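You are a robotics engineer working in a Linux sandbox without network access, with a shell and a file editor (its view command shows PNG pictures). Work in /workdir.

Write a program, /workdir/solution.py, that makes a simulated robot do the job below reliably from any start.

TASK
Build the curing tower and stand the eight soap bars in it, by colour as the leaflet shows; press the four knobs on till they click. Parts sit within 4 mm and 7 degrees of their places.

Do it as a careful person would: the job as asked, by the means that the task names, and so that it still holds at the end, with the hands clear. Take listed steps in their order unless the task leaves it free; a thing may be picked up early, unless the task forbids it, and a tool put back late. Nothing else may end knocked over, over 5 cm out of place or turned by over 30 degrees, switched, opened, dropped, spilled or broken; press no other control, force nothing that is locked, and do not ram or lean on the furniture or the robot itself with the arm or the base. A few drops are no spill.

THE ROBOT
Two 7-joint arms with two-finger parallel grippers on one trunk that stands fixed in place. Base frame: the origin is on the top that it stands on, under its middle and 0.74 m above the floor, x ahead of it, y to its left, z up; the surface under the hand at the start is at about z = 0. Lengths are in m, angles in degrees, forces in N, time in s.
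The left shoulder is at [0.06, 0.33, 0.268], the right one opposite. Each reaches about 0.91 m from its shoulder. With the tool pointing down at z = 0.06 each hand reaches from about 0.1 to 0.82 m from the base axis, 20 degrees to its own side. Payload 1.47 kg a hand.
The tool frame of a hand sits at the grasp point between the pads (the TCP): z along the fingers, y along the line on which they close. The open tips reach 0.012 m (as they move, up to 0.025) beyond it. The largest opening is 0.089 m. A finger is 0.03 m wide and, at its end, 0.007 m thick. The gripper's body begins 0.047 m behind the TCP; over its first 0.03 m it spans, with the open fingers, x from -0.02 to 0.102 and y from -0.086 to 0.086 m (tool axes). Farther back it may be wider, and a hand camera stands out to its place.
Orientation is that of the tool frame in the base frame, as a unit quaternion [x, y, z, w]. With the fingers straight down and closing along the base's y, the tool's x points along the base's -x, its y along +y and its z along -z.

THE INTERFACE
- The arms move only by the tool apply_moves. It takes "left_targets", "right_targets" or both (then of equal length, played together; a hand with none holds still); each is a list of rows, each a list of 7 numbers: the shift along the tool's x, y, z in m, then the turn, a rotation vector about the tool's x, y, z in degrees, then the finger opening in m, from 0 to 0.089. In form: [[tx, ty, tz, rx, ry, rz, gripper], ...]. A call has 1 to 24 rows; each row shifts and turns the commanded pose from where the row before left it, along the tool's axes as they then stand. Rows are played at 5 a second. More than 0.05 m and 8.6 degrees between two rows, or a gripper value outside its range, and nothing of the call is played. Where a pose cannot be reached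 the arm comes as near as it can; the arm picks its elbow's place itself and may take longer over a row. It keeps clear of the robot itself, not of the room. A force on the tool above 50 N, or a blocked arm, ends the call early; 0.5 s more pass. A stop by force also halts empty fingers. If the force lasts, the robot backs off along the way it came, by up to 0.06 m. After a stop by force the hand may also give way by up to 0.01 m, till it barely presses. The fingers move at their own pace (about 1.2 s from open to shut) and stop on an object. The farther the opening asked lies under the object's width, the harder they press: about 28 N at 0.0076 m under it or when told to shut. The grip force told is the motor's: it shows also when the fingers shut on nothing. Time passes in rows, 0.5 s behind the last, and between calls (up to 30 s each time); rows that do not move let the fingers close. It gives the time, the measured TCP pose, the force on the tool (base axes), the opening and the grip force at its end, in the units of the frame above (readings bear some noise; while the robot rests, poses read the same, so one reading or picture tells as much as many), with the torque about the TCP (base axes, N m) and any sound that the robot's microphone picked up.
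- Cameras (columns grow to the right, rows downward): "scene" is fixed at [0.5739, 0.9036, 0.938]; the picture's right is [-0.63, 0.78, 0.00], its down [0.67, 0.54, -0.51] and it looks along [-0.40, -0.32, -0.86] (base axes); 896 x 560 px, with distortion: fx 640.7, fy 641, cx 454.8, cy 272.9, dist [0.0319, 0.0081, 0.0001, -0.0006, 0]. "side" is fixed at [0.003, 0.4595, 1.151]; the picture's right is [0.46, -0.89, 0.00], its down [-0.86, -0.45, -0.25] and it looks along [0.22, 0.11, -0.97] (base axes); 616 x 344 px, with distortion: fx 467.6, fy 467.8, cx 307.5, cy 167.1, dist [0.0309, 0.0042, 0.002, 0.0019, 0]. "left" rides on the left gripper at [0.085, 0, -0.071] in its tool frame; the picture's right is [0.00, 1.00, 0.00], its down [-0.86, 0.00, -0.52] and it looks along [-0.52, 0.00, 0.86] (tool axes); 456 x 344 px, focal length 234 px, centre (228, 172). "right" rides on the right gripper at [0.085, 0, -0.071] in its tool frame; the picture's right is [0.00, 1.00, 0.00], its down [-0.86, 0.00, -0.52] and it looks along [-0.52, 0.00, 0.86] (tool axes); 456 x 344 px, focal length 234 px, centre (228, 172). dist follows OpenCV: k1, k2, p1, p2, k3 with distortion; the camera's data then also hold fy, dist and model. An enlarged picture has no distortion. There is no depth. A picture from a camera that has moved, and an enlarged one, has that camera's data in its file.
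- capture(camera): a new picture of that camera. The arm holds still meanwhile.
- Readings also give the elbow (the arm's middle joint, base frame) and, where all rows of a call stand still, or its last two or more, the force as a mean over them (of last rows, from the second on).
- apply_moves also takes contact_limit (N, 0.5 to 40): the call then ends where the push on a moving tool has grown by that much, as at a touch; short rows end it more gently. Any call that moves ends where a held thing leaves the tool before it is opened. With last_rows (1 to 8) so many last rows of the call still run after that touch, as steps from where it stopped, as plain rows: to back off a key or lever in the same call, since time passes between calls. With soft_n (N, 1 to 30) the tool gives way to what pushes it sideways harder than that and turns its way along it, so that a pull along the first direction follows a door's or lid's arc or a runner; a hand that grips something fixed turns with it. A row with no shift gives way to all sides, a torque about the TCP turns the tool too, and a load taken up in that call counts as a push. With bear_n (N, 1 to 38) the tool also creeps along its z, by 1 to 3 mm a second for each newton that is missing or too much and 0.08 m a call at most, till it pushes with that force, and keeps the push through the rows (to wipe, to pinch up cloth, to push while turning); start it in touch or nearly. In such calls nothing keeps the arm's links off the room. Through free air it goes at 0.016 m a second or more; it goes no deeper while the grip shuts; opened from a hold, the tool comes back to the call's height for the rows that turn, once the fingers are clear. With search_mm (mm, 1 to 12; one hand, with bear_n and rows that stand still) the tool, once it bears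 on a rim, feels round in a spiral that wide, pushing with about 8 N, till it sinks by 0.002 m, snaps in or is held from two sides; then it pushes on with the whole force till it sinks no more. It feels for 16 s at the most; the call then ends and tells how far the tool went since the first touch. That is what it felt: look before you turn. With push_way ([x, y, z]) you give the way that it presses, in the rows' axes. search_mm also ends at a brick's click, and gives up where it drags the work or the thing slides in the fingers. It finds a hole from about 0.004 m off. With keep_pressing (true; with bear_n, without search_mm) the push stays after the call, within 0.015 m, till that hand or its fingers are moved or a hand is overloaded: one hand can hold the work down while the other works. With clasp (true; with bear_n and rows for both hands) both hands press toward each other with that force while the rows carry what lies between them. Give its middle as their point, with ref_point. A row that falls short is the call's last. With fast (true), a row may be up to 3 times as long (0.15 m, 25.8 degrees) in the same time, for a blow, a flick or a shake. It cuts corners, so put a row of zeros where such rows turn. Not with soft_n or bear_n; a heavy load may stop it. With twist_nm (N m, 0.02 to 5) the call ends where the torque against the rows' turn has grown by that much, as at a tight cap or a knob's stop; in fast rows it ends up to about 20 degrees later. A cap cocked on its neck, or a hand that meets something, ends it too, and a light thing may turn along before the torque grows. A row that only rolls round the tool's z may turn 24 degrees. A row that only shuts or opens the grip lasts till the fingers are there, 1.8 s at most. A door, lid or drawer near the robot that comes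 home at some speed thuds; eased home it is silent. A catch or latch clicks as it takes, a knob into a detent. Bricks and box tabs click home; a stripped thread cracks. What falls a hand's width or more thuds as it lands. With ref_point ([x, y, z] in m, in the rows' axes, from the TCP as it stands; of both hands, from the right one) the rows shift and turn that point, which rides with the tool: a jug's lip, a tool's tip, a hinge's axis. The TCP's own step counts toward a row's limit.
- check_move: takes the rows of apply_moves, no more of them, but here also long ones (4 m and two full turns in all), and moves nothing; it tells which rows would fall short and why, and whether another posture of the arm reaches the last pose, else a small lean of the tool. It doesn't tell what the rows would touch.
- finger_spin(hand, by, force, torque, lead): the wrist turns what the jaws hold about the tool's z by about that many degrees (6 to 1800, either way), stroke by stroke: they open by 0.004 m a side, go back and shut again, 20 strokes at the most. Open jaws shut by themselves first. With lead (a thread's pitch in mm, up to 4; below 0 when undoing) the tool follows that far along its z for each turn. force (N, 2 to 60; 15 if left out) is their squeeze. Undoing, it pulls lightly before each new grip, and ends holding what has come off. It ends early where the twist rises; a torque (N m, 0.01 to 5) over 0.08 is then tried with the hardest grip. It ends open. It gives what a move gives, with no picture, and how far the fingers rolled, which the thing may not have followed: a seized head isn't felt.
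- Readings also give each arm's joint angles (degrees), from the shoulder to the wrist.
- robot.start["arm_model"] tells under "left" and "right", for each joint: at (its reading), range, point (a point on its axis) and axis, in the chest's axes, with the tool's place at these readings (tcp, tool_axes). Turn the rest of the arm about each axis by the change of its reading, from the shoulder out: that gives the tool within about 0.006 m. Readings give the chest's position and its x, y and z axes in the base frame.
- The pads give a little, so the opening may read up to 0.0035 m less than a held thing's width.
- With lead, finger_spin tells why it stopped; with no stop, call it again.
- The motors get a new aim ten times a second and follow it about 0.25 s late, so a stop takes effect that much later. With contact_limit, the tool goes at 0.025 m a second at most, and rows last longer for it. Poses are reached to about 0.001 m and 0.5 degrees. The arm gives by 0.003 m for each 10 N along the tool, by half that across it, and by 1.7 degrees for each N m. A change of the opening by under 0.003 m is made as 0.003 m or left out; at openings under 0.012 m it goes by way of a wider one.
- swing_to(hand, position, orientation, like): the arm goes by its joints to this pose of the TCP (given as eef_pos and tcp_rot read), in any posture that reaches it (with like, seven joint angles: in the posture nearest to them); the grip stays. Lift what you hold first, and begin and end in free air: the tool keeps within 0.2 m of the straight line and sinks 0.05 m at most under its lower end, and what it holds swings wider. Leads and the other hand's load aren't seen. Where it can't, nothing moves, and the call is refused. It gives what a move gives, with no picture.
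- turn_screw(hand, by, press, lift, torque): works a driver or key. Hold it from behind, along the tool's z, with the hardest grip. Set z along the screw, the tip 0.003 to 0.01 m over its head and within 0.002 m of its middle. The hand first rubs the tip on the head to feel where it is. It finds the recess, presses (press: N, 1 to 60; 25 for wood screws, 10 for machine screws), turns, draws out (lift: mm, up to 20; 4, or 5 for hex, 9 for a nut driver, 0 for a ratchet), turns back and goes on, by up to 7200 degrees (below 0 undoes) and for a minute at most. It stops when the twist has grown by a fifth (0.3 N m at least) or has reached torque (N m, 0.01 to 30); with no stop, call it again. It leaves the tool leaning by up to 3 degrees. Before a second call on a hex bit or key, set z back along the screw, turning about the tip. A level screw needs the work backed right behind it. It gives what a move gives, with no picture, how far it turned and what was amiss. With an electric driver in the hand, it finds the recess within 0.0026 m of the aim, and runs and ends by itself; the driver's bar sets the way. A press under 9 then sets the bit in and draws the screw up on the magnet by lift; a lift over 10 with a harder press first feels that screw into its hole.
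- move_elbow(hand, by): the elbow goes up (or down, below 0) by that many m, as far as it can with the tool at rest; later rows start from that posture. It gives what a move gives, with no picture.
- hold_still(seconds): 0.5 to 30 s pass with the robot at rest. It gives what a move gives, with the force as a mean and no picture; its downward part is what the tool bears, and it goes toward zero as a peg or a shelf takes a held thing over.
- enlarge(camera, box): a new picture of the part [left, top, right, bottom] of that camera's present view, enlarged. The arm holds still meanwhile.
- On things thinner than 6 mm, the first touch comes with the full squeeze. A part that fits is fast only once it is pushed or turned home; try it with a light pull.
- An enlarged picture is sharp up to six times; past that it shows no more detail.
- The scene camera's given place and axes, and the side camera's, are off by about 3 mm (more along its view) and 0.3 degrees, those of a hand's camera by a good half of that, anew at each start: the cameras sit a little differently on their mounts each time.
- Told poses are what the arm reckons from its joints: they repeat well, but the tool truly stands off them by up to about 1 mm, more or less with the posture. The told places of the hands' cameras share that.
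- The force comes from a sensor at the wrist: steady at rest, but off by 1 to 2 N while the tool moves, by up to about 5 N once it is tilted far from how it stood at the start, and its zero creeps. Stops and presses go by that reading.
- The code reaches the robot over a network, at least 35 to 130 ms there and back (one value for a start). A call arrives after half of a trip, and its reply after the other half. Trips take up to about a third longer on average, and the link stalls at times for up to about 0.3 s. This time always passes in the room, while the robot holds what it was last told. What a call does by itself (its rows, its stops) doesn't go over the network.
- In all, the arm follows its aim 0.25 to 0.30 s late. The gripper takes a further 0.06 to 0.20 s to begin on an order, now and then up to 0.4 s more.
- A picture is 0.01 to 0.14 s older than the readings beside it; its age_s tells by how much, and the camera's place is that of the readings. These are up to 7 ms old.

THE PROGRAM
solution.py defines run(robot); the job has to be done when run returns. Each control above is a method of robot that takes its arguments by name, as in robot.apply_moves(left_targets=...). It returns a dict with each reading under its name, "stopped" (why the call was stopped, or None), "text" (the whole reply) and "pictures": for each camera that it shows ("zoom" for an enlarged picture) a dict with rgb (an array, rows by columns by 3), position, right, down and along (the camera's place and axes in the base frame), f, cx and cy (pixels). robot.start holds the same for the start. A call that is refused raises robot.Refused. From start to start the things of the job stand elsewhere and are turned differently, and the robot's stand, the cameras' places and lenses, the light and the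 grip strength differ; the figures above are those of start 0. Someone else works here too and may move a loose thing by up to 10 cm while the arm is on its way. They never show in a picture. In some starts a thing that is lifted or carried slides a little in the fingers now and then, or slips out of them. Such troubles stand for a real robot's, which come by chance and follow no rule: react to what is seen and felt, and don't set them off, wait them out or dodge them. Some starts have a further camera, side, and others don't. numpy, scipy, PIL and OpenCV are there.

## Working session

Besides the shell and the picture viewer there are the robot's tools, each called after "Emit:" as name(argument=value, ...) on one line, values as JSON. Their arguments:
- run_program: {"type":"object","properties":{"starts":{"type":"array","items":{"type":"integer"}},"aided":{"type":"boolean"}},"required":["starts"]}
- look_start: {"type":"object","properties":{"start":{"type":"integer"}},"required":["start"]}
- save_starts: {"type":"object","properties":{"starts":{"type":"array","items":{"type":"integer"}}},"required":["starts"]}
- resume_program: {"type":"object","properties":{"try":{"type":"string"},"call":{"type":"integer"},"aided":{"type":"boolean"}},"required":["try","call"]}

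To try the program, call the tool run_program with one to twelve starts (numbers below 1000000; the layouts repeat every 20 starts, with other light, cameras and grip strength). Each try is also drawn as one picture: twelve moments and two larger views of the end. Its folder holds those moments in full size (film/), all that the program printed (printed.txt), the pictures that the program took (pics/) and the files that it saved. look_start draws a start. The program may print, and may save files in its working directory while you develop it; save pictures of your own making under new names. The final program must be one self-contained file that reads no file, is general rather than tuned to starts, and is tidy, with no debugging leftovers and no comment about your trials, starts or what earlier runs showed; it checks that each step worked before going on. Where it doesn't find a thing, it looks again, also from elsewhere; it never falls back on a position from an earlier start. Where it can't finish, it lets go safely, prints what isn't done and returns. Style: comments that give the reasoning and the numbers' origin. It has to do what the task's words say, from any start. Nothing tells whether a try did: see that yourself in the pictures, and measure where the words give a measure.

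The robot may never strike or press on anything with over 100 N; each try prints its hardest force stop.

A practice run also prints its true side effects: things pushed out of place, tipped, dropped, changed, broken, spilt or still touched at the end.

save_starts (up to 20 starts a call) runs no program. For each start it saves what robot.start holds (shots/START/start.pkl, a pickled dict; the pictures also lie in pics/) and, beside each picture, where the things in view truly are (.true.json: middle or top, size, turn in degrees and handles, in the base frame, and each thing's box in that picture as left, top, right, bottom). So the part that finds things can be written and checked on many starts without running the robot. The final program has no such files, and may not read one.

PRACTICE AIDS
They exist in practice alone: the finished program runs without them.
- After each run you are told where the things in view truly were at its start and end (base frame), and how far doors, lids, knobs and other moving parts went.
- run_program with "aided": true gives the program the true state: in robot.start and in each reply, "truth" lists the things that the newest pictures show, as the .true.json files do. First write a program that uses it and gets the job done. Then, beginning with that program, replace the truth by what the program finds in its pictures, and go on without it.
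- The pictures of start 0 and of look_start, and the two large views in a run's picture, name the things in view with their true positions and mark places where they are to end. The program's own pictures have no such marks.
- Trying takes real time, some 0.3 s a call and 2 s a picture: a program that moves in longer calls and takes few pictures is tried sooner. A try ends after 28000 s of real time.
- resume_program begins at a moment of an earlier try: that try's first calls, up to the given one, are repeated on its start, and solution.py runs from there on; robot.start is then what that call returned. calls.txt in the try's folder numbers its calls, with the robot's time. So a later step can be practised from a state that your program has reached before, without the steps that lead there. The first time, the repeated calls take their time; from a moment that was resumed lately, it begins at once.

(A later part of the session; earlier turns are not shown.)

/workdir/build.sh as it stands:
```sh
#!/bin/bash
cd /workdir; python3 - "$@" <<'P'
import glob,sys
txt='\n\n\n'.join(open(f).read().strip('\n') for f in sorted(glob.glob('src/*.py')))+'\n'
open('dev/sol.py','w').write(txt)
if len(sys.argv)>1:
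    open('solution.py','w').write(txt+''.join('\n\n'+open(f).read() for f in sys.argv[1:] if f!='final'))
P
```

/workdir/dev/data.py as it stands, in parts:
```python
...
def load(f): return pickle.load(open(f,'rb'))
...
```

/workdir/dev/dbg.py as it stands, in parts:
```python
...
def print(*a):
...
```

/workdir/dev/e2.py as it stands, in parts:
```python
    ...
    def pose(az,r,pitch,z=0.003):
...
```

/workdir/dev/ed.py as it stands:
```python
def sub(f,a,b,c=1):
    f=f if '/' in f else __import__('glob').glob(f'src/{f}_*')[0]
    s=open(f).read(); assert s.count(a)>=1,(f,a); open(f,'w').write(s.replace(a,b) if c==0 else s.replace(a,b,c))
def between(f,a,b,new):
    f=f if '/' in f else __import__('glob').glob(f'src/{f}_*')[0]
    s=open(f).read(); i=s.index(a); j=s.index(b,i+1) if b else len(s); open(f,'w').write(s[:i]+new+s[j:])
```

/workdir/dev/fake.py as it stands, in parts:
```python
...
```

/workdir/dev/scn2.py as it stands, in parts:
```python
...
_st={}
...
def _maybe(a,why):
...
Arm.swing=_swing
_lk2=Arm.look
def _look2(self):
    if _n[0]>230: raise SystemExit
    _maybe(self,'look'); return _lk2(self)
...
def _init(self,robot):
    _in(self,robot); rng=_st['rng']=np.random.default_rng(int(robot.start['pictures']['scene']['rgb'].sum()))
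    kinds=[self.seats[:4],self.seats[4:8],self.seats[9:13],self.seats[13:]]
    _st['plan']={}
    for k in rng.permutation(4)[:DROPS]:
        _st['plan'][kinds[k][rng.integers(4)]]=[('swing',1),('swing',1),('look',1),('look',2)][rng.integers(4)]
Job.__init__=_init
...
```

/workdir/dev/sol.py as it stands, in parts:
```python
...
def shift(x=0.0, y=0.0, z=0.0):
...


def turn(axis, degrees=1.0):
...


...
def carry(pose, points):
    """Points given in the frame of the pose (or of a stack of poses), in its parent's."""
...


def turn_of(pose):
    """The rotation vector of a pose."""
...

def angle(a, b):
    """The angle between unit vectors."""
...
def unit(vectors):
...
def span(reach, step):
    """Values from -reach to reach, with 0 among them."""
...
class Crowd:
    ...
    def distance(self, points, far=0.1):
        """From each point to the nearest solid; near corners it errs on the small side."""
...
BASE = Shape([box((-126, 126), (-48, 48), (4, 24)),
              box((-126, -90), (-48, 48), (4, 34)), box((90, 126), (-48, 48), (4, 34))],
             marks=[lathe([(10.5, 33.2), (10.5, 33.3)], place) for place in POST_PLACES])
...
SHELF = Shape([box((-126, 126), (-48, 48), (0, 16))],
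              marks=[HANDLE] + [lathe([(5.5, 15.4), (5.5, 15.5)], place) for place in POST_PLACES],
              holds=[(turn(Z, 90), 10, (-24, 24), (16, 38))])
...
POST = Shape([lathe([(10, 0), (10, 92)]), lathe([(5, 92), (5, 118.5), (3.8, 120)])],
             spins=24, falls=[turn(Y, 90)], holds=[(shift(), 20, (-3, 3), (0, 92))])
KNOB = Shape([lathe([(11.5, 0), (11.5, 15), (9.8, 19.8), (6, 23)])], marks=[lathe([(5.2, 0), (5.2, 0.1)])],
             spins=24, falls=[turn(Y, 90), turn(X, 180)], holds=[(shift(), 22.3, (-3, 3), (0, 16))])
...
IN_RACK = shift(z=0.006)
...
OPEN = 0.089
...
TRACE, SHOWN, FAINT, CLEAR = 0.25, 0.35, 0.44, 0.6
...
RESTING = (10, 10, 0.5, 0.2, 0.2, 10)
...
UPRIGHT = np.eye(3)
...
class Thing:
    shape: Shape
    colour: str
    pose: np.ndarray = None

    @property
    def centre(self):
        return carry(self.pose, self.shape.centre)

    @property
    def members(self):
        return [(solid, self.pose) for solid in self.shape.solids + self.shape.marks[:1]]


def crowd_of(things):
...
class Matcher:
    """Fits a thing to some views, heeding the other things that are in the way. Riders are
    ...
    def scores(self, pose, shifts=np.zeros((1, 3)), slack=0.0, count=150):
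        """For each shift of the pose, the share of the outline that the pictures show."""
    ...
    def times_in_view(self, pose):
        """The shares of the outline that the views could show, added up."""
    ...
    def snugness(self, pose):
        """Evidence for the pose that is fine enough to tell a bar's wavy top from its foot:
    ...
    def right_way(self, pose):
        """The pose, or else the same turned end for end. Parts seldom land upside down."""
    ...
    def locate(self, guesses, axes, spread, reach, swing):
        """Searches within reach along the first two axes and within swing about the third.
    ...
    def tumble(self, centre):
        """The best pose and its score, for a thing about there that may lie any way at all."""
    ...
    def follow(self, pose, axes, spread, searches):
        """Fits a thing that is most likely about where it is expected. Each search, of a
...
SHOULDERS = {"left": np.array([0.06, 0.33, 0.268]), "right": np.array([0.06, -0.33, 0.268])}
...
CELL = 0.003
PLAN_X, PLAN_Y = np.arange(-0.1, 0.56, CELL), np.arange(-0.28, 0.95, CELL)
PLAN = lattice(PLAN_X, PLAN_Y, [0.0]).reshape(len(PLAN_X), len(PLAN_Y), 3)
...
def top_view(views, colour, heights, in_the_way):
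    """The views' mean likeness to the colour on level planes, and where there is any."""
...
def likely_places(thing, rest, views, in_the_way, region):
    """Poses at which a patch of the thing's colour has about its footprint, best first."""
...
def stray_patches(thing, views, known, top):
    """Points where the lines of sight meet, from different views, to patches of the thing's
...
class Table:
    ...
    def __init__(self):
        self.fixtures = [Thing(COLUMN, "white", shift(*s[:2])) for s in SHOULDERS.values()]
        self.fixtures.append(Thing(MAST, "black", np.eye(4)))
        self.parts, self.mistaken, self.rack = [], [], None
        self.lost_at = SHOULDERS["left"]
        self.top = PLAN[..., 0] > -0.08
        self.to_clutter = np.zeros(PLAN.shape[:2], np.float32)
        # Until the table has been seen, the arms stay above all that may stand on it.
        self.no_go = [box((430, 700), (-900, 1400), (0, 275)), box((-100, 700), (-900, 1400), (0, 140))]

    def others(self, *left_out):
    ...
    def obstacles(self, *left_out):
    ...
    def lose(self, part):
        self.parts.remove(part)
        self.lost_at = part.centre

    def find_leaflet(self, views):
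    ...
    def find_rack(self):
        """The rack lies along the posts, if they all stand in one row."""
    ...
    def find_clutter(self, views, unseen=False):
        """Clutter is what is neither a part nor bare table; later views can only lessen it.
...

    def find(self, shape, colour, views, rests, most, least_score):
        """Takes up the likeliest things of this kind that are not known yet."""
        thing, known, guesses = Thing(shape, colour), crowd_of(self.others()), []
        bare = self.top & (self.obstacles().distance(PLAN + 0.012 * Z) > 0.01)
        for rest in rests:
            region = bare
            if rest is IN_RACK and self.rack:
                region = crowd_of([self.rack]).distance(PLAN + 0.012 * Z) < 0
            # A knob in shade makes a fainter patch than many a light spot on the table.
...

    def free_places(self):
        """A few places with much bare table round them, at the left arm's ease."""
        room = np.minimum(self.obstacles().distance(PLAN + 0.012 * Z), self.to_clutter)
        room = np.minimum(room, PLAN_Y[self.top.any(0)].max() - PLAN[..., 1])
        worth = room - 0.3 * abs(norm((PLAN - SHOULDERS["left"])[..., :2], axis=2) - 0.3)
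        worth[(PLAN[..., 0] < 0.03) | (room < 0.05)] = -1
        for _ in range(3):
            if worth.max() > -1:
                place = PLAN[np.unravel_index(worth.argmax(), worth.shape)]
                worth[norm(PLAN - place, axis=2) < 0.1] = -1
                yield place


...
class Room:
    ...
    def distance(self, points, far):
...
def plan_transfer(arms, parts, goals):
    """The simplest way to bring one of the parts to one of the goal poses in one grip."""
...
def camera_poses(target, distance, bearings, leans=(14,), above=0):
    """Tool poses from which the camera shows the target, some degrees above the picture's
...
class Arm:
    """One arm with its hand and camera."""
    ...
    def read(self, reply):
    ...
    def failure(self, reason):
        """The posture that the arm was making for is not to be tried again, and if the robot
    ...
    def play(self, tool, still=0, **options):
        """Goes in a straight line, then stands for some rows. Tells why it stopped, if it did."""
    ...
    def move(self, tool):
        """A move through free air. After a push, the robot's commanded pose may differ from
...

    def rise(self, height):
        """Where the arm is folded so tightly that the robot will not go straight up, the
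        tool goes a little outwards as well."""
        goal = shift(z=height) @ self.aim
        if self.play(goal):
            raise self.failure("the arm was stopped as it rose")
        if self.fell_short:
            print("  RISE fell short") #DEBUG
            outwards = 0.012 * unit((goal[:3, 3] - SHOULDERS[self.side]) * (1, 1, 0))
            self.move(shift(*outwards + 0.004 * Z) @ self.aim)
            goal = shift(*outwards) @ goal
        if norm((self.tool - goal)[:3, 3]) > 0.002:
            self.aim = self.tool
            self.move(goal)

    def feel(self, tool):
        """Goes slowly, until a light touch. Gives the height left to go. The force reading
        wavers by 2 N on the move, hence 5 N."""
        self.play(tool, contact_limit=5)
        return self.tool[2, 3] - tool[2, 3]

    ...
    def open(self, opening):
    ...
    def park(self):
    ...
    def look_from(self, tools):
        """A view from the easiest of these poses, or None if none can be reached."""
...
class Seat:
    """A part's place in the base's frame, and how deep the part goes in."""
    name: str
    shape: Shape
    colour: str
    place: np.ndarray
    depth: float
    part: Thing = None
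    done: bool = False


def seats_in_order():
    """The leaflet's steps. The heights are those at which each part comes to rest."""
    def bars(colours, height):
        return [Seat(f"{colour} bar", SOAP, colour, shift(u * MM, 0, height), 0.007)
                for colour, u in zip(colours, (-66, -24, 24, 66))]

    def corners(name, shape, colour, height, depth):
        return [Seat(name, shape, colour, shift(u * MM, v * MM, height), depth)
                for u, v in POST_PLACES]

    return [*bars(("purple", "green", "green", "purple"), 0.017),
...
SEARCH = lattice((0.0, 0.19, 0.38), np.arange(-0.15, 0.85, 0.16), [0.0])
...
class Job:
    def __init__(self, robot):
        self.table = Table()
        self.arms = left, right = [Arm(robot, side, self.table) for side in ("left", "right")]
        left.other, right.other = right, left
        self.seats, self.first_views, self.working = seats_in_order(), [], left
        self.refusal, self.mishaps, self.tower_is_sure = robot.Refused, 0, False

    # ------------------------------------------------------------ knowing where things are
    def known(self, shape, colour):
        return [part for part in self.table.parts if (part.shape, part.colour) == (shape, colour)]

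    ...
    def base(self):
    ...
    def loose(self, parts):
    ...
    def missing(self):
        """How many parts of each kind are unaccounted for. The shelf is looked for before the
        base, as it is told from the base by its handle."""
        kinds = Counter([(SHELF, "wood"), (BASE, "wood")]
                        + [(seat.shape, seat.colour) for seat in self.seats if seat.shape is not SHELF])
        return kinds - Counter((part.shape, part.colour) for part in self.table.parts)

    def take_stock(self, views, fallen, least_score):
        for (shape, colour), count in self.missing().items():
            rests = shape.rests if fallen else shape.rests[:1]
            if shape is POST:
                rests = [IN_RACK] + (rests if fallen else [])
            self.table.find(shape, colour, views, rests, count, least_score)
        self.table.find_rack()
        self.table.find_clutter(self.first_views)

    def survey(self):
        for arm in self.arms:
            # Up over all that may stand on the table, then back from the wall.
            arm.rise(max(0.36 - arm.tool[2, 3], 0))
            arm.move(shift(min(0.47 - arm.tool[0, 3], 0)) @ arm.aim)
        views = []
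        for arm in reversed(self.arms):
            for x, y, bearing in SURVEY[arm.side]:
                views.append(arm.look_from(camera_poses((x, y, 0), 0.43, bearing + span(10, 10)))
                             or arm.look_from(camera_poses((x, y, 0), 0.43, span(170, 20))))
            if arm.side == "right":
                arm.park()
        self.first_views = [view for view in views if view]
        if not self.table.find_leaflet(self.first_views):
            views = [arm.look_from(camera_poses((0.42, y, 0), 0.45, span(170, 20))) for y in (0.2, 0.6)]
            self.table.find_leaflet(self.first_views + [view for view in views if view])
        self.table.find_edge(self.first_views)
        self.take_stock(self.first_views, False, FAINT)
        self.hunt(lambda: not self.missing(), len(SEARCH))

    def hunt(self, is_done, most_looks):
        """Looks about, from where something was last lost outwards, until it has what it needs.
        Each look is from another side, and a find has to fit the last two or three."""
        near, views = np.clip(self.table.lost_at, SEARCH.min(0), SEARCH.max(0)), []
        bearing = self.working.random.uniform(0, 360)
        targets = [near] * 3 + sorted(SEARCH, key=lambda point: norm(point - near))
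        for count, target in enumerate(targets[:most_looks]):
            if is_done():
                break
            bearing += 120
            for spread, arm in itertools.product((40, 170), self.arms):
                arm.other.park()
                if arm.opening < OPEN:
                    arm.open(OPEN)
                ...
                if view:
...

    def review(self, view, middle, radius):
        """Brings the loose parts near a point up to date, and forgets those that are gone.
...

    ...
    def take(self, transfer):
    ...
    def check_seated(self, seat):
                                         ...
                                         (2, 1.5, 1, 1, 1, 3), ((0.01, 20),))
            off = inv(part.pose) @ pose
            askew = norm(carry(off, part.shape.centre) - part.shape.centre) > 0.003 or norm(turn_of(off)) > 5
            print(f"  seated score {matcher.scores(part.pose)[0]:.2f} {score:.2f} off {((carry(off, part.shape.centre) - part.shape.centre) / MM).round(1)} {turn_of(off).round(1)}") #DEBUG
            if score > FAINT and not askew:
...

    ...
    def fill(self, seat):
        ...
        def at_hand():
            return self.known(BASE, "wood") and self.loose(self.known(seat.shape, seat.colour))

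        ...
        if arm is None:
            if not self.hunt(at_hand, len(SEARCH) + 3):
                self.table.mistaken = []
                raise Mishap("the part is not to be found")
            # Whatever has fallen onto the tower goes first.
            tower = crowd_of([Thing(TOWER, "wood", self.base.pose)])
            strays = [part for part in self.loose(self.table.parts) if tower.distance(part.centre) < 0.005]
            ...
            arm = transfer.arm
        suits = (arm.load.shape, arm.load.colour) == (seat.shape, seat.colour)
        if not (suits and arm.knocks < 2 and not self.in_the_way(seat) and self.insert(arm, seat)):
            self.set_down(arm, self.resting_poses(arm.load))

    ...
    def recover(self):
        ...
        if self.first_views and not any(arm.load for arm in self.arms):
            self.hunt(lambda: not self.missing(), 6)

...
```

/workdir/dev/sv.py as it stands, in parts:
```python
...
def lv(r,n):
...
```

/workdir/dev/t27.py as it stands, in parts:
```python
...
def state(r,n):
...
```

View /workdir/dev/o.png

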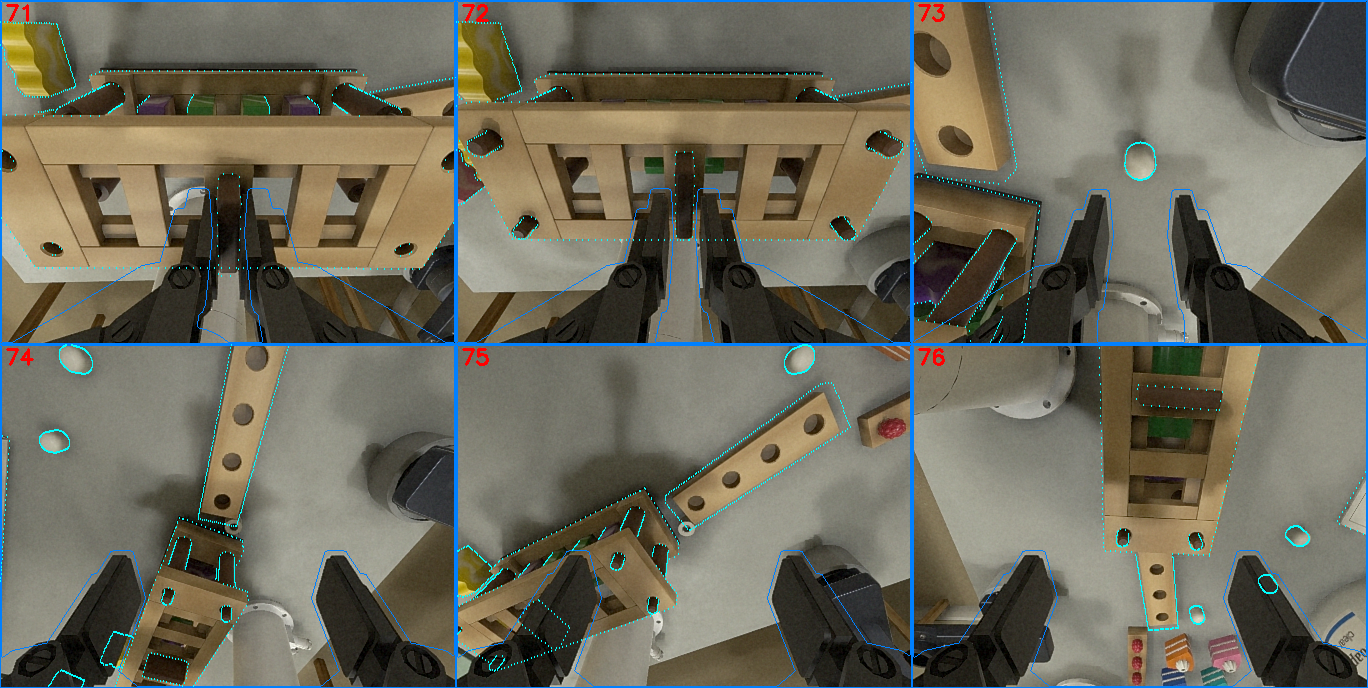

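View /workdir/runs/029_start61/film/07_1822s.png

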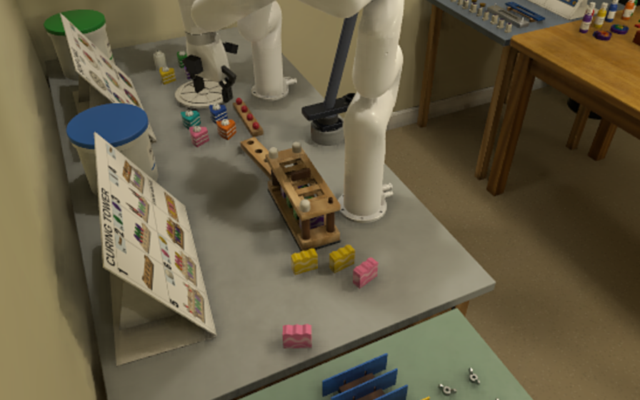

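```bash
cd /workdir; for c in white brown wood purple green pink yellow; do echo -n "$c: "; cat runs/02[3-9]*/dbg.txt | grep "review $c 0.00" | awk '{for(i=1;i<=NF;i++) if($i=="score") print $(i+1)}' | sort -n | awk '{a[NR]=$1} END{printf "n=%d low:",NR; for(i=1;i<=18;i++) printf " %s",a[i]; print " med",a[int(NR/2)]}'; done; grep -h -B3 "fingers met" runs/029*/dbg.txt | grep "review white 0.00"; grep -h "slipped\|shut to" -B3 runs/02[1-8]*/dbg.txt | grep -c slipped; grep -l "slipped" runs/02[1-8]*/dbg.txt | tr '\n' ' '; grep -h -A12 "slipped" runs/02[1-8]*/dbg.txt | grep "slipped\|^found"
```

```text
white: n=110 low: 0.20 0.20 0.36 0.36 0.39 0.39 0.42 0.42 0.47 0.47 0.48 0.53 0.54 0.55 0.59 0.59 0.61 0.62 med 0.81
brown: n=94 low: 0.53 0.59 0.60 0.64 0.64 0.66 0.66 0.67 0.68 0.70 0.70 0.71 0.72 0.73 0.73 0.74 0.75 0.76 med 0.85
wood: n=23 low: 0.89 0.89 0.90 0.91 0.92 0.93 0.94 0.94 0.94 0.95 0.95 0.95 0.96 0.96 0.96 0.96 0.96 0.96 med 0.95
purple: n=50 low: 0.61 0.62 0.74 0.74 0.75 0.78 0.79 0.79 0.79 0.80 0.80 0.80 0.80 0.81 0.81 0.81 0.81 0.81 med 0.86
green: n=48 low: 0.62 0.82 0.87 0.91 0.91 0.92 0.93 0.93 0.94 0.94 0.94 0.94 0.94 0.94 0.94 0.95 0.95 0.95 med 0.97
pink: n=54 low: 0.00 0.22 0.25 0.27 0.29 0.54 0.55 0.60 0.82 0.84 0.89 0.90 0.91 0.91 0.92 0.92 0.93 0.94 med 0.97
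yellow: n=45 low: 0.77 0.77 0.82 0.84 0.84 0.85 0.85 0.87 0.87 0.88 0.90 0.91 0.91 0.92 0.93 0.93 0.93 0.93 med 0.94
  review white 0.00 share 1.00 score 0.47 moved [-10.1  26.9]
  review white 0.00 share 1.00 score 0.47 moved [-3.4 -6.1]
  review white 0.00 share 1.00 score 0.65 moved [-18.4  -5.1]
  review white 0.00 share 1.00 score 0.48 moved [-4.8  5. ]
  review white 0.00 share 1.00 score 0.55 moved [ -5.4 -17.2]
6
runs/021_start44/dbg.txt runs/021_start46/dbg.txt runs/024_start54/dbg.txt runs/025_start58/dbg.txt runs/025_start59/dbg.txt green bar: the part slipped out of the fingers
green bar: the part slipped out of the fingers
found green [0.053 0.618 0.023] up 1.0 score 0.12
knob: the part slipped out of the fingers
yellow bar: the part slipped out of the fingers
found yellow [0.113 0.763 0.011] up 0.0 score 0.15
green bar: the part slipped out of the fingers
found green [0.385 0.592 0.024] up 1.0 score 0.20
yellow bar: the part slipped out of the fingers
found yellow [0.144 0.629 0.011] up -0.0 score 0.23
```

```bash
cd /workdir; export OMP_NUM_THREADS=1; cat > dev/t31.py <<'E'
exec(open('dev/t27.py').read())
r='029_start61'; v,W,a=state(r,75); V=[lv(r,n) for n in (74,75,76)]
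def hit(v,px,z):
    w=v.pose[:3,:3]@np.append(np.array(px)-v.middle,v.focal); return v.eye+w*(z-v.eye[2])/w[2]
c=hit(V[1],(687-456,528-344),.023); print(c, hit(V[0],(233,526-344),.023))
k=Thing(KNOB,'white'); M=Matcher(k,V,W.others())
for rest in KNOB.rests:
    p,s=M.locate([shift(*c[:2])@rest],UPRIGHT,RESTING,.012,180); print(carry(p,KNOB.centre).round(3),p[2,2].round(1),round(s,2),round(M.snugness(p),2),M.times_in_view(p).round(2))
print('dist',W.obstacles().distance(carry(p,KNOB.centre)))
known=crowd_of(W.others())
for rest in KNOB.rests:
    P=likely_places(k,rest,V,known,W.top); print([i for i,q in enumerate(P) if norm(q[:2,3]-c[:2])<.02],len(P))
like,seen=top_view(V,'white',[.006,.012,.017],known); i,j=((c[:2]-(PLAN_X[0],PLAN_Y[0]))/CELL).round().astype(int)
np.set_printoptions(linewidth=200); print(np.where(seen,like,9)[i-7:i+8,j-7:j+8].round(1))
k.pose=p; W.parts.append(k); A=[a,a.other]
for place in list(W.free_places())[:2]:
    t=plan_transfer(A,[k],np.array([shift(*place)@turn(Z,y)@KNOB.rests[1] for y in range(0,360,30)])); print(t and (t.arm.side,angle((t.take.pose@t.grip.tool)[:3,2],-Z)))
E
python3 dev/t31.py
```

```text
[0.18 0.14 0.02] [0.18 0.14 0.02]
[0.18 0.14 0.01] 1.0 0.92 0.04 1.15
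[0.18 0.15 0.01] 0.0 0.76 0.06 1.28
[0.18 0.14 0.01] -1.0 0.93 0.22 1.43
dist 0.002064176
[] 57
[] 56
[] 57
[[-0.6 -0.7 -0.9 -0.9 -0.9 -1.  -1.2 -1.3 -1.1 -1.1 -1.1 -1.3 -1.5 -1.6 -1.6]
 [-1.  -1.  -1.1 -1.2 -1.3 -1.3 -1.4 -1.2 -0.9 -0.8 -1.  -1.1 -1.4 -1.7 -1.8]
 [-2.  -2.  -2.  -2.  -2.  -2.   9.   9.   9.   9.   9.   9.  -1.1 -1.6 -1.9]
 [-2.  -2.  -2.  -2.  -2.  -2.   9.   9.   9.   9.   9.   9.  -0.9 -1.4 -2. ]
 [-2.  -2.  -2.  -2.  -2.  -2.   9.   9.   9.   9.   9.   9.  -0.8 -1.5 -1.9]
 [ 9.   9.   9.   9.   9.   9.   9.   9.   9.   9.   9.   9.  -0.5 -1.5 -1.9]
 [ 9.   9.   9.   9.   9.   9.   9.   9.   9.   9.   9.   9.  -0.5 -1.8 -1.9]
 [ 9.   9.   9.   9.   9.   9.   9.   9.   9.   9.   9.   9.  -1.2 -2.  -1.9]
 [ 9.   9.   9.   9.   9.   9.   9.   9.   9.   9.   9.   9.  -1.8 -1.9 -2. ]
 [ 9.   9.   9.   9.   9.   9.   9.   9.   9.   9.   9.   9.  -1.9 -2.  -2. ]
 [ 9.   9.   9.   9.   9.   9.   9.   9.   9.   9.   9.   9.  -2.  -2.  -2. ]
 [ 9.   9.   9.   9.   9.   9.   9.   9.   9.   9.   9.   9.   9.   9.   9. ]
 [ 9.   9.   9.   9.   9.   9.   9.   9.   9.   9.   9.   9.   9.   9.   9. ]
 [ 9.   9.   9.   9.   9.   9.   9.   9.   9.   9.   9.   9.   9.   9.   9. ]
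 [ 9.   9.   9.   9.   9.   9.   9.   9.   9.   9.   9.   9.   9.   9.   9. ]]
None
None
```

```bash
cd /workdir; cat > /tmp/e.py <<'E'
exec(open('dev/ed.py').read())
sub('e','''        self.parts, self.mistaken, self.rack = [], [], None
        self.lost_at = SHOULDERS["left"]
''','''        self.parts, self.lost, self.mistaken, self.rack = [], [], [], None
''')
sub('e','''        self.lost_at = part.centre
''','''        self.lost.append(part)

    def regain(self, part):
        """Takes up a part, as the one of its kind that was lost nearest to it."""
        self.parts.append(part)
        alike = [lost for lost in self.lost if lost.kind == part.kind]
        if alike:
            self.lost.remove(min(alike, key=lambda lost: norm(lost.centre - part.centre)))
''')
between('e','    def find(self, shape','    def free_places','''    def find(self, thing, views, rests, seats, most, least_score):
        """The likeliest things of this kind that are not known yet, best first. They may lie
        on the table in one of the rests, or have fallen into one of the seats."""
        shape, known, guesses = thing.shape, crowd_of(self.others()), []
        bare = self.top & (self.obstacles().distance(PLAN + 0.012 * Z) > 0.006)
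        for rest in rests:
            region = bare
            if rest is IN_RACK and self.rack:
                region = crowd_of([self.rack]).distance(PLAN + 0.012 * Z) < 0
            # A knob in shade makes a fainter patch than many a light spot on the table.
            spare = 36 // len(rests) if shape is KNOB else 4
            guesses += likely_places(thing, rest, views, known, region)[:most + spare]
        matcher = Matcher(thing, views, self.others())
        # A knob's patch is too small to tell which way it lies.
        found = [matcher.locate([pose], UPRIGHT, RESTING, 0.012, 180 if shape is KNOB else 10)
                 for pose in guesses]
        found += [matcher.follow(pose, UPRIGHT, (1, 1, 1, 1, 1, 1), []) for pose in seats]
        least_score = max(least_score, CLEAR * (shape is KNOB))
        found = [(pose, score) for pose, score in found if score > least_score]
        if len(rests) > 1:
            # It may have fallen onto something, though the table is the likelier place.
            poses = [matcher.right_way(pose) for pose, _ in found]
            found = [(pose, matcher.snugness(pose) + 0.03) for pose in poses]
            for centre in itertools.islice(stray_patches(thing, views, self.others(), self.top), most + 2):
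                pose, score = matcher.tumble(centre)
                if score > least_score:
                    found.append((pose, matcher.snugness(pose)))
        for pose, score in sorted(found, key=lambda entry: -entry[1]):
            thing = Thing(*thing.kind, pose)
            # A place that has misled twice is passed over.
            if (crowd_of(self.parts).distance(thing.centre) > 0.006
                    and sum(norm(thing.centre - place) < 0.02 for place in self.mistaken) < 2):
                print(f"found {thing.colour} {thing.centre.round(3)} up {thing.pose[2, 2]:.1f} score {score:.2f} {matcher.scores(pose)[0]:.2f} seen {matcher.times_in_view(pose):.1f}") #DEBUG
                yield thing

''')
sub('d','''    @property
    def centre(self):
        return carry(self.pose, self.shape.centre)
''','''    @property
    def kind(self):
        return self.shape, self.colour

    @property
    def centre(self):
        return carry(self.pose, self.shape.centre)
''')
sub('i','''    done: bool = False

''','''    done: bool = False

    @property
    def kind(self):
        return self.shape, self.colour

    def is_met_by(self, pose):
        """Whether a part in this pose, in the base's frame, sits within 3 mm and 5 degrees."""
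        off, centre = inv(self.place) @ pose, self.shape.centre
        turned = max(angle(off[:3, 2], Z), 0 if self.shape.round else angle(abs(off[:3, 0]), X))
        return norm(carry(off, centre) - centre) < 0.003 and turned < 5

''')
sub('i','if (part.shape, part.colour) == (shape, colour)]','if part.kind == (shape, colour)]')
sub('i','''        kinds = Counter([(SHELF, "wood"), (BASE, "wood")]
                        + [(seat.shape, seat.colour) for seat in self.seats if seat.shape is not SHELF])
        return kinds - Counter((part.shape, part.colour) for part in self.table.parts)
''','''        kinds = [(SHELF, "wood"), (BASE, "wood")] + [seat.kind for seat in self.seats if seat.shape is not SHELF]
        return Counter(kinds) - Counter(part.kind for part in self.table.parts)
''')
between('i','    def take_stock','    def survey','''    def take_stock(self, views):
        """Finds the parts as they were laid out."""
        for (shape, colour), count in self.missing().items():
            rest = IN_RACK if shape is POST else shape.rests[0]
            for part in itertools.islice(self.table.find(Thing(shape, colour), views, [rest], [], count, FAINT), count):
                self.table.parts.append(part)
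        self.table.find_rack()
        self.table.find_clutter(views)

''')
sub('i','''        self.take_stock(self.first_views, False, FAINT)
        self.hunt(lambda: not self.missing(), len(SEARCH))
''','''        self.take_stock(self.first_views)
        self.hunt(lambda: not self.missing(), len(SEARCH))
''')
between('i','    def hunt','    def review','''    def look_at(self, target, distance):
        """A view from another side than the last one, in a list that is empty if there is none."""
        self.bearing += 125
        for spread, arm in itertools.product((40, 170), self.arms):
            arm.other.park()
            if arm.opening < OPEN:
                arm.open(OPEN)
            view = arm.look_from(camera_poses(target, distance, self.bearing + span(spread, 20), (12, 28)))
            if view:
                return [view]
        return []

    def find_fallen(self, kind, views, least_score, least_views):
        """Parts of this kind, however they lie, that the views show well and often enough."""
        shape, thing = kind[0], Thing(*kind)
        seats = [base.pose @ seat.place for base in self.known(BASE, "wood") for seat in self.seats
                 if seat.shape is shape and not seat.part]
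        rests = [IN_RACK] * (shape is POST) + shape.rests
        matcher = Matcher(thing, views, self.table.others())
        return (part for part in self.table.find(thing, views, rests, seats, self.missing()[kind], least_score)
                if matcher.times_in_view(part.pose) > least_views)

    def confirm(self, find):
        """Takes up a find if it is found anew in close views from three sides, in which a
        plate's rim or a slice of cake no longer passes for a part."""
        self.table.fixtures.append(find)
        try:
            views = [view for _ in range(3) for view in self.look_at(find.centre, 0.16 + 2 * find.shape.radius)]
        finally:
            self.table.fixtures.remove(find)
        for part in self.find_fallen(find.kind, views, (FAINT + CLEAR) / 2, 1):
            if norm(part.centre - find.centre) < 0.04:
                print("  CONFIRMED") #DEBUG
                self.table.regain(part)
                self.table.find_rack()
                self.table.find_clutter(self.first_views + views, unseen=True)
                return
        print("  NOT CONFIRMED") #DEBUG
        self.table.mistaken.append(find.centre)

    def hunt(self, is_done, looks_farther):
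        """Looks three times where things were lost, or else round the left arm's column, which
        hides most. Then it looks ever farther from there, until it has what it needs."""
        places = np.clip([part.centre for part in self.table.lost[::-1]] or [SHOULDERS["left"]],
                         SEARCH.min(0), SEARCH.max(0))
        farther = sorted(SEARCH, key=lambda point: norm(point - places[0]))[:looks_farther]
        views = []
        for count, target in enumerate([*np.repeat(places, 3, axis=0), *farther]):
            if is_done():
                break
            for view in self.look_at(target, 0.33):
                views = views[-2:] + [view]
                self.review(view, target, 0.2)
                self.table.find_clutter([view], unseen=True)
            # After the third look at a place even a faint trace is followed up.
            demands = (FAINT, 0.5) if count % 3 == 2 and count < 3 * len(places) else (CLEAR, 1.3)
            for kind, number in self.missing().items() if len(views) > 1 else ():
                for find in itertools.islice(self.find_fallen(kind, views, *demands), number + 1):
                    if self.missing()[kind]:
                        self.confirm(find)
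        return is_done()

''')
sub('i','robot.Refused, 0, False\n','robot.Refused, 0, False\n        self.bearing = 0\n')
sub('i','''            off = inv(part.pose) @ pose
            askew = norm(carry(off, part.shape.centre) - part.shape.centre) > 0.003 or norm(turn_of(off)) > 5
''','''            off = inv(part.pose) @ pose #DEBUG
            askew = not seat.is_met_by(inv(self.base.pose) @ pose)
''')
sub('i','self.loose(self.known(seat.shape, seat.colour))','self.loose(self.known(*seat.kind))')
sub('i','self.hunt(at_hand, len(SEARCH) + 3)','self.hunt(at_hand, len(SEARCH))')
sub('i','''            # Whatever has fallen onto the tower goes first.
''','''            for part in at_hand():
                if seat.is_met_by(inv(self.base.pose) @ part.pose):
                    # It has fallen right into its seat.
                    seat.part, part.pose = part, self.base.pose @ seat.place
                    return
            # Whatever has fallen onto the tower goes first.
''')
sub('i','''        suits = (arm.load.shape, arm.load.colour) == (seat.shape, seat.colour)
        if not (suits and arm.knocks''','''        if not (arm.load.kind == seat.kind and arm.knocks''')
sub('i','self.hunt(lambda: not self.missing(), 6)','self.hunt(lambda: not self.missing(), 3)')
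between('h','    def rise','    def feel','''    def rise(self, height):
        """Where the robot will not go straight up, as the hand is too near a column or the
        arm is at the end of its reach, the tool goes a little to the side as well."""
        goal = shift(z=height) @ self.aim
        column = min(SHOULDERS.values(), key=lambda shoulder: norm(shoulder - goal[:3, 3]))
        sideways = [goal[:3, 3] - column, SHOULDERS[self.side] - goal[:3, 3]]
        for step in [0 * Z] + [0.012 * unit(way * (1, 1, 0)) for way in sideways]:
            if step.any():
                print("  RISE fell short") #DEBUG
                goal = shift(*step) @ goal
                self.play(shift(*step + 0.004 * Z) @ self.aim, contact_limit=8)
            if self.play(goal):
                raise self.failure("the arm was stopped as it rose")
            if not self.fell_short:
                break
        if norm((self.tool - goal)[:3, 3]) > 0.002:
            self.aim = self.tool
            self.move(goal)

''')
E
python3 /tmp/e.py; grep -n "lost_at\|take_stock\|\.find(" src/*.py dev/t*.py dev/fake.py | cut -c1-140; ./build.sh dev/dbg.py dev/scn2.py; python3 -c "import solution"; python3 -m pyflakes dev/sol.py 2>&1 | head
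```

```text
src/i_job.py:84:    def take_stock(self, views):
src/i_job.py:88:            for part in itertools.islice(self.table.find(Thing(shape, colour), views, [rest], [], count, FAINT), count):
src/i_job.py:110:        self.take_stock(self.first_views)
src/i_job.py:132:        return (part for part in self.table.find(thing, views, rests, seats, self.missing()[kind], least_score)
dev/t23.py:7:    with contextlib.redirect_stdout(o): W.find(KNOB,'white',V,[np.eye(4)],7,0.1)
dev/t25.py:6:import time; t=time.time(); W.parts+=[t for t in V[-1].things if t.shape is KNOB and t.centre[1]<.5]; W.top&=PLAN_Y<.68; W.find
dev/t5.py:9:        with contextlib.redirect_stdout(o): W.find(sh,c,V,[shift(z=z)],cnt+(2 if sh in(SOAP,POST) else 2*(sh is KNOB)),.2)
dev/fake.py:8:        W.find(KNOB,'white',V,[np.eye(4)],4-sum(t.shape is KNOB for t in T),.44)
python3.13: No module named pyflakes
```

```bash
cd /workdir; cat > /tmp/e.py <<'E'
exec(open('dev/ed.py').read())
f='dev/scn2.py'
sub(f,"DROPS=3","DROPS=4")
sub(f,"self.seats[13:]]","self.seats[13:],[self.seats[8]]*4]")
sub(f,"rng.permutation(4)","rng.permutation(5)")
sub(f,"[('swing',1),('swing',1),('look',1),('look',2)][rng.integers(4)]","[('swing',1),('lift',1),('lift',1),('look',1),('look',2)][rng.integers(5)]")
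sub(f,"_lk2=Arm.look","""_ri=Arm.rise
def _rise(self,h):
    if self.load and _st['plan'].get(_st.get('seat'),('',))[0]=='lift':
        _ri(self,_st['rng'].uniform(.03,.13)); _maybe(self,'lift')
    _ri(self,h)
Arm.rise=_rise
_lk2=Arm.look""")
sub(f,"_n[0]>230","_n[0]>190")
E
python3 /tmp/e.py; ./build.sh dev/dbg.py dev/scn2.py; python3 -c "import solution"
```

```text
(no output)
```

Emit:
run_program(starts=[65,67,68,70], aided=true)

```text
start 65: the program ran to its end; ended at 3896 s after 1103 calls; force stops 0; side effects: none; picture: runs/030_start65/film.png
truly, at the start (base frame, m): tower base middle [0.215, 0.2, 0.017], turned -90.0 degrees; slatted shelf middle [0.381, 0.207, 0.019], turned -96.0 degrees; tower post middle [0.26, 0.007, 0.066], turned -94.0 degrees; tower post middle [0.256, -0.044, 0.066], turned -94.0 degrees; tower post middle [0.252, -0.096, 0.066], turned -94.0 degrees; tower post middle [0.248, -0.148, 0.066], turned -94.0 degrees; purple soap bar middle [0.201, 0.375, 0.024], turned -94.0 degrees; green soap bar middle [0.413, 0.441, 0.024], turned -88.0 degrees; green soap bar middle [0.165, 0.547, 0.024], turned -98.0 degrees; purple soap bar middle [0.268, 0.447, 0.024], turned 111.0 degrees; yellow soap bar middle [0.155, 0.426, 0.024], turned -101.0 degrees; pink soap bar middle [0.357, 0.539, 0.024], turned -34.0 degrees; pink soap bar middle [0.188, 0.489, 0.024], turned -78.0 degrees; yellow soap bar middle [0.315, 0.383, 0.024], turned -95.0 degrees; post knob middle [0.05, -0.161, 0.012], turned 11.0 degrees; post knob middle [0.338, 0.031, 0.012], turned -24.0 degrees
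truly, at the end (base frame, m): tower base middle [0.215, 0.2, 0.017], turned -90.0 degrees; slatted shelf middle [0.214, 0.2, 0.123], turned -90.0 degrees; tower post middle [0.246, 0.092, 0.072], turned -95.0 degrees; tower post middle [0.184, 0.092, 0.072], turned -79.0 degrees; tower post middle [0.246, 0.308, 0.072], turned -64.0 degrees; tower post middle [0.184, 0.308, 0.072], turned -50.0 degrees; purple soap bar middle [0.214, 0.266, 0.041], turned -90.0 degrees; green soap bar middle [0.216, 0.176, 0.041], turned -90.0 degrees; green soap bar middle [0.215, 0.224, 0.041], turned -90.0 degrees; purple soap bar middle [0.214, 0.134, 0.041], turned 90.0 degrees; yellow soap bar middle [0.155, 0.426, 0.024], turned -101.0 degrees; pink soap bar middle [0.357, 0.539, 0.024], turned -34.0 degrees; pink soap bar middle [0.188, 0.489, 0.024], turned -78.0 degrees; yellow soap bar middle [0.315, 0.383, 0.024], turned -95.0 degrees; post knob middle [0.246, 0.308, 0.132], turned -95.0 degrees; post knob middle [0.246, 0.092, 0.132], turned -24.0 degrees
DROP green bar look at [0.214 0.175 0.061]
DROP shelf lift at [0.38  0.206 0.109]
shelf: the part slipped out of the fingers
DROP knob lift at [0.13  0.216 0.089]
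knob: the part slipped out of the fingers
knob: the part is not to be found
knob: there is no free way
knob: the part is not to be found
knob: the part is not to be found
GAVE UP

start 67: the program ran to its end; ended at 1344 s after 725 calls; force stops 0; side effects: none; picture: runs/030_start67/film.png
truly, at the start (base frame, m): tower base middle [0.196, 0.39, 0.017], turned -94.0 degrees; slatted shelf middle [0.385, 0.385, 0.019], turned -96.0 degrees; tower post middle [0.23, 0.199, 0.066], turned -91.0 degrees; tower post middle [0.229, 0.147, 0.066], turned -91.0 degrees; tower post middle [0.228, 0.095, 0.066], turned -91.0 degrees; tower post middle [0.228, 0.043, 0.066], turned -91.0 degrees; purple soap bar middle [0.115, 0.582, 0.024], turned -62.0 degrees; green soap bar middle [0.332, 0.626, 0.024], turned 101.0 degrees; green soap bar middle [0.15, 0.679, 0.024], turned -111.0 degrees; purple soap bar middle [0.306, 0.706, 0.024], turned -85.0 degrees; yellow soap bar middle [0.207, 0.608, 0.024], turned -58.0 degrees; pink soap bar middle [0.425, 0.722, 0.024], turned 157.0 degrees; pink soap bar middle [0.237, 0.702, 0.024], turned -30.0 degrees; yellow soap bar middle [0.33, 0.564, 0.024], turned -103.0 degrees; post knob middle [-0.026, 0.162, 0.012], turned -147.0 degrees; post knob middle [0.369, 0.169, 0.012], turned -169.0 degrees
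truly, at the end (base frame, m): tower base middle [0.196, 0.391, 0.017], turned -94.0 degrees; slatted shelf middle [0.196, 0.39, 0.123], turned -94.0 degrees; tower post middle [0.219, 0.281, 0.072], turned -76.0 degrees; tower post middle [0.157, 0.285, 0.072], turned -31.0 degrees; tower post middle [0.235, 0.496, 0.072], turned 15.0 degrees; tower post middle [0.173, 0.501, 0.072], turned 33.0 degrees; purple soap bar middle [0.192, 0.325, 0.041], turned -94.0 degrees; green soap bar middle [0.194, 0.367, 0.041], turned 85.0 degrees; green soap bar middle [0.198, 0.415, 0.041], turned -94.0 degrees; purple soap bar middle [0.202, 0.456, 0.041], turned 86.0 degrees; yellow soap bar middle [0.202, 0.457, 0.137], turned -94.0 degrees; pink soap bar middle [0.198, 0.415, 0.137], turned -94.0 degrees; pink soap bar middle [0.194, 0.366, 0.137], turned -95.0 degrees; yellow soap bar middle [0.191, 0.325, 0.137], turned -95.0 degrees; post knob middle [0.173, 0.501, 0.132], turned 36.0 degrees; post knob middle [0.219, 0.281, 0.132], turned -125.0 degrees
DROP purple bar lift at [0.115 0.582 0.081]
purple bar: the part slipped out of the fingers
green bar: the part slipped out of the fingers
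green bar: the part slipped out of the fingers
DROP shelf lift at [0.385 0.385 0.107]
shelf: the part slipped out of the fingers
DROP knob lift at [0.148 0.176 0.109]
knob: the part slipped out of the fingers
yellow bar: the part slipped out of the fingers
DROP pink bar look at [0.197 0.414 0.158]
pink bar: the part did not go in
The tower is complete.
time 1344 looks 117 cpu 384

start 68: the program ran to its end; ended at 3045 s after 989 calls; force stops 0; side effects: none; picture: runs/030_start68/film.png
truly, at the start (base frame, m): tower base middle [0.21, 0.392, 0.017], turned -81.0 degrees; slatted shelf middle [0.347, 0.4, 0.019], turned -89.0 degrees; tower post middle [0.246, 0.205, 0.066], turned -96.0 degrees; tower post middle [0.241, 0.154, 0.066], turned -96.0 degrees; tower post middle [0.236, 0.102, 0.066], turned -96.0 degrees; tower post middle [0.231, 0.05, 0.066], turned -96.0 degrees; purple soap bar middle [0.161, 0.57, 0.024], turned -102.0 degrees; green soap bar middle [0.315, 0.578, 0.024], turned -44.0 degrees; green soap bar middle [0.116, 0.655, 0.024], turned -22.0 degrees; purple soap bar middle [0.356, 0.669, 0.024], turned -51.0 degrees; yellow soap bar middle [0.073, 0.578, 0.024], turned -77.0 degrees; pink soap bar middle [0.354, 0.737, 0.024], turned 105.0 degrees; pink soap bar middle [0.237, 0.566, 0.024], turned 104.0 degrees; yellow soap bar middle [0.371, 0.59, 0.024], turned 5.0 degrees; post knob middle [0.064, 0.516, 0.012], turned 71.0 degrees; post knob middle [0.306, 0.157, 0.012], turned -100.0 degrees
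truly, at the end (base frame, m): tower base middle [0.209, 0.391, 0.017], turned -81.0 degrees; slatted shelf middle [0.208, 0.391, 0.123], turned -81.0 degrees; tower post middle [0.256, 0.289, 0.072], turned -70.0 degrees; tower post middle [0.195, 0.279, 0.072], turned -54.0 degrees; tower post middle [0.223, 0.503, 0.072], turned -2.0 degrees; tower post middle [0.162, 0.493, 0.072], turned -3.0 degrees; purple soap bar middle [0.219, 0.327, 0.041], turned -81.0 degrees; green soap bar middle [0.212, 0.368, 0.041], turned -81.0 degrees; green soap bar middle [0.205, 0.415, 0.041], turned -81.0 degrees; purple soap bar middle [0.198, 0.456, 0.041], turned 99.0 degrees; yellow soap bar middle [0.073, 0.578, 0.024], turned -77.0 degrees; pink soap bar middle [0.354, 0.737, 0.024], turned 105.0 degrees; pink soap bar middle [0.237, 0.566, 0.024], turned 104.0 degrees; yellow soap bar middle [0.371, 0.59, 0.024], turned 5.0 degrees; post knob middle [0.195, 0.279, 0.132], turned 6.0 degrees; post knob middle [0.307, 0.157, 0.012], turned -100.0 degrees
DROP post lift at [0.245 0.206 0.156]
post: the part slipped out of the fingers
DROP shelf look at [0.208 0.392 0.174]
shelf: the part slipped out of the fingers
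DROP knob lift at [0.306 0.158 0.057]
knob: the part slipped out of the fingers
knob: the part is not to be found
GAVE UP

start 70: the program ran to its end; ended at 2733 s after 920 calls; force stops 0; side effects: none; picture: runs/030_start70/film.png
truly, at the start (base frame, m): tower base middle [0.221, 0.296, 0.017], turned -87.0 degrees; slatted shelf middle [0.363, 0.283, 0.019], turned -90.0 degrees; tower post middle [0.233, 0.11, 0.066], turned -94.0 degrees; tower post middle [0.229, 0.058, 0.066], turned -94.0 degrees; tower post middle [0.225, 0.007, 0.066], turned -94.0 degrees; tower post middle [0.221, -0.045, 0.066], turned -94.0 degrees; purple soap bar middle [0.112, 0.445, 0.024], turned -109.0 degrees; green soap bar middle [0.259, 0.471, 0.024], turned 92.0 degrees; green soap bar middle [0.093, 0.589, 0.024], turned -12.0 degrees; purple soap bar middle [0.345, 0.575, 0.024], turned 11.0 degrees; yellow soap bar middle [0.188, 0.529, 0.024], turned -83.0 degrees; pink soap bar middle [0.266, 0.565, 0.024], turned 164.0 degrees; pink soap bar middle [0.192, 0.571, 0.024], turned -88.0 degrees; yellow soap bar middle [0.345, 0.451, 0.024], turned 97.0 degrees; post knob middle [0.118, 0.16, 0.012], turned -9.0 degrees; post knob middle [0.008, 0.135, 0.012], turned 67.0 degrees
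truly, at the end (base frame, m): tower base middle [0.221, 0.296, 0.017], turned -87.0 degrees; slatted shelf middle [0.221, 0.296, 0.123], turned -87.0 degrees; tower post middle [0.257, 0.19, 0.072], turned -33.0 degrees; tower post middle [0.195, 0.187, 0.072], turned -54.0 degrees; tower post middle [0.247, 0.406, 0.072], turned -9.0 degrees; tower post middle [0.185, 0.402, 0.072], turned -10.0 degrees; purple soap bar middle [0.217, 0.362, 0.041], turned -87.0 degrees; green soap bar middle [0.223, 0.273, 0.041], turned 93.0 degrees; green soap bar middle [0.219, 0.32, 0.041], turned -88.0 degrees; purple soap bar middle [0.224, 0.231, 0.041], turned -87.0 degrees; yellow soap bar middle [0.188, 0.529, 0.024], turned -83.0 degrees; pink soap bar middle [0.266, 0.565, 0.024], turned 164.0 degrees; pink soap bar middle [0.192, 0.571, 0.024], turned -88.0 degrees; yellow soap bar middle [0.345, 0.451, 0.024], turned 97.0 degrees; post knob middle [0.118, 0.16, 0.012], turned -9.0 degrees; post knob middle [0.008, 0.135, 0.012], turned 67.0 degrees
DROP post look at [0.184 0.401 0.193]
post: the part slipped out of the fingers
DROP shelf look at [0.219 0.295 0.153]
shelf: the part slipped out of the fingers
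DROP knob look at [0.255 0.191 0.156]
knob: the part slipped out of the fingers
knob: the part did not go in
knob: the part did not go in
knob: the part was set down, to be looked at and taken anew
knob: the part did not go in
knob: the part did not go in
knob: the part was set down, to be looked at and taken anew
knob: the part did not go in
knob: the part did not go in
knob: the part was set down, to be looked at and taken anew
knob: a part is not where it was seen
knob: the part did not go in
Not done: knob, knob, knob, knob, yellow bar, pink bar, pink bar, yellow bar
time 2733 looks 182 cpu 1484
```

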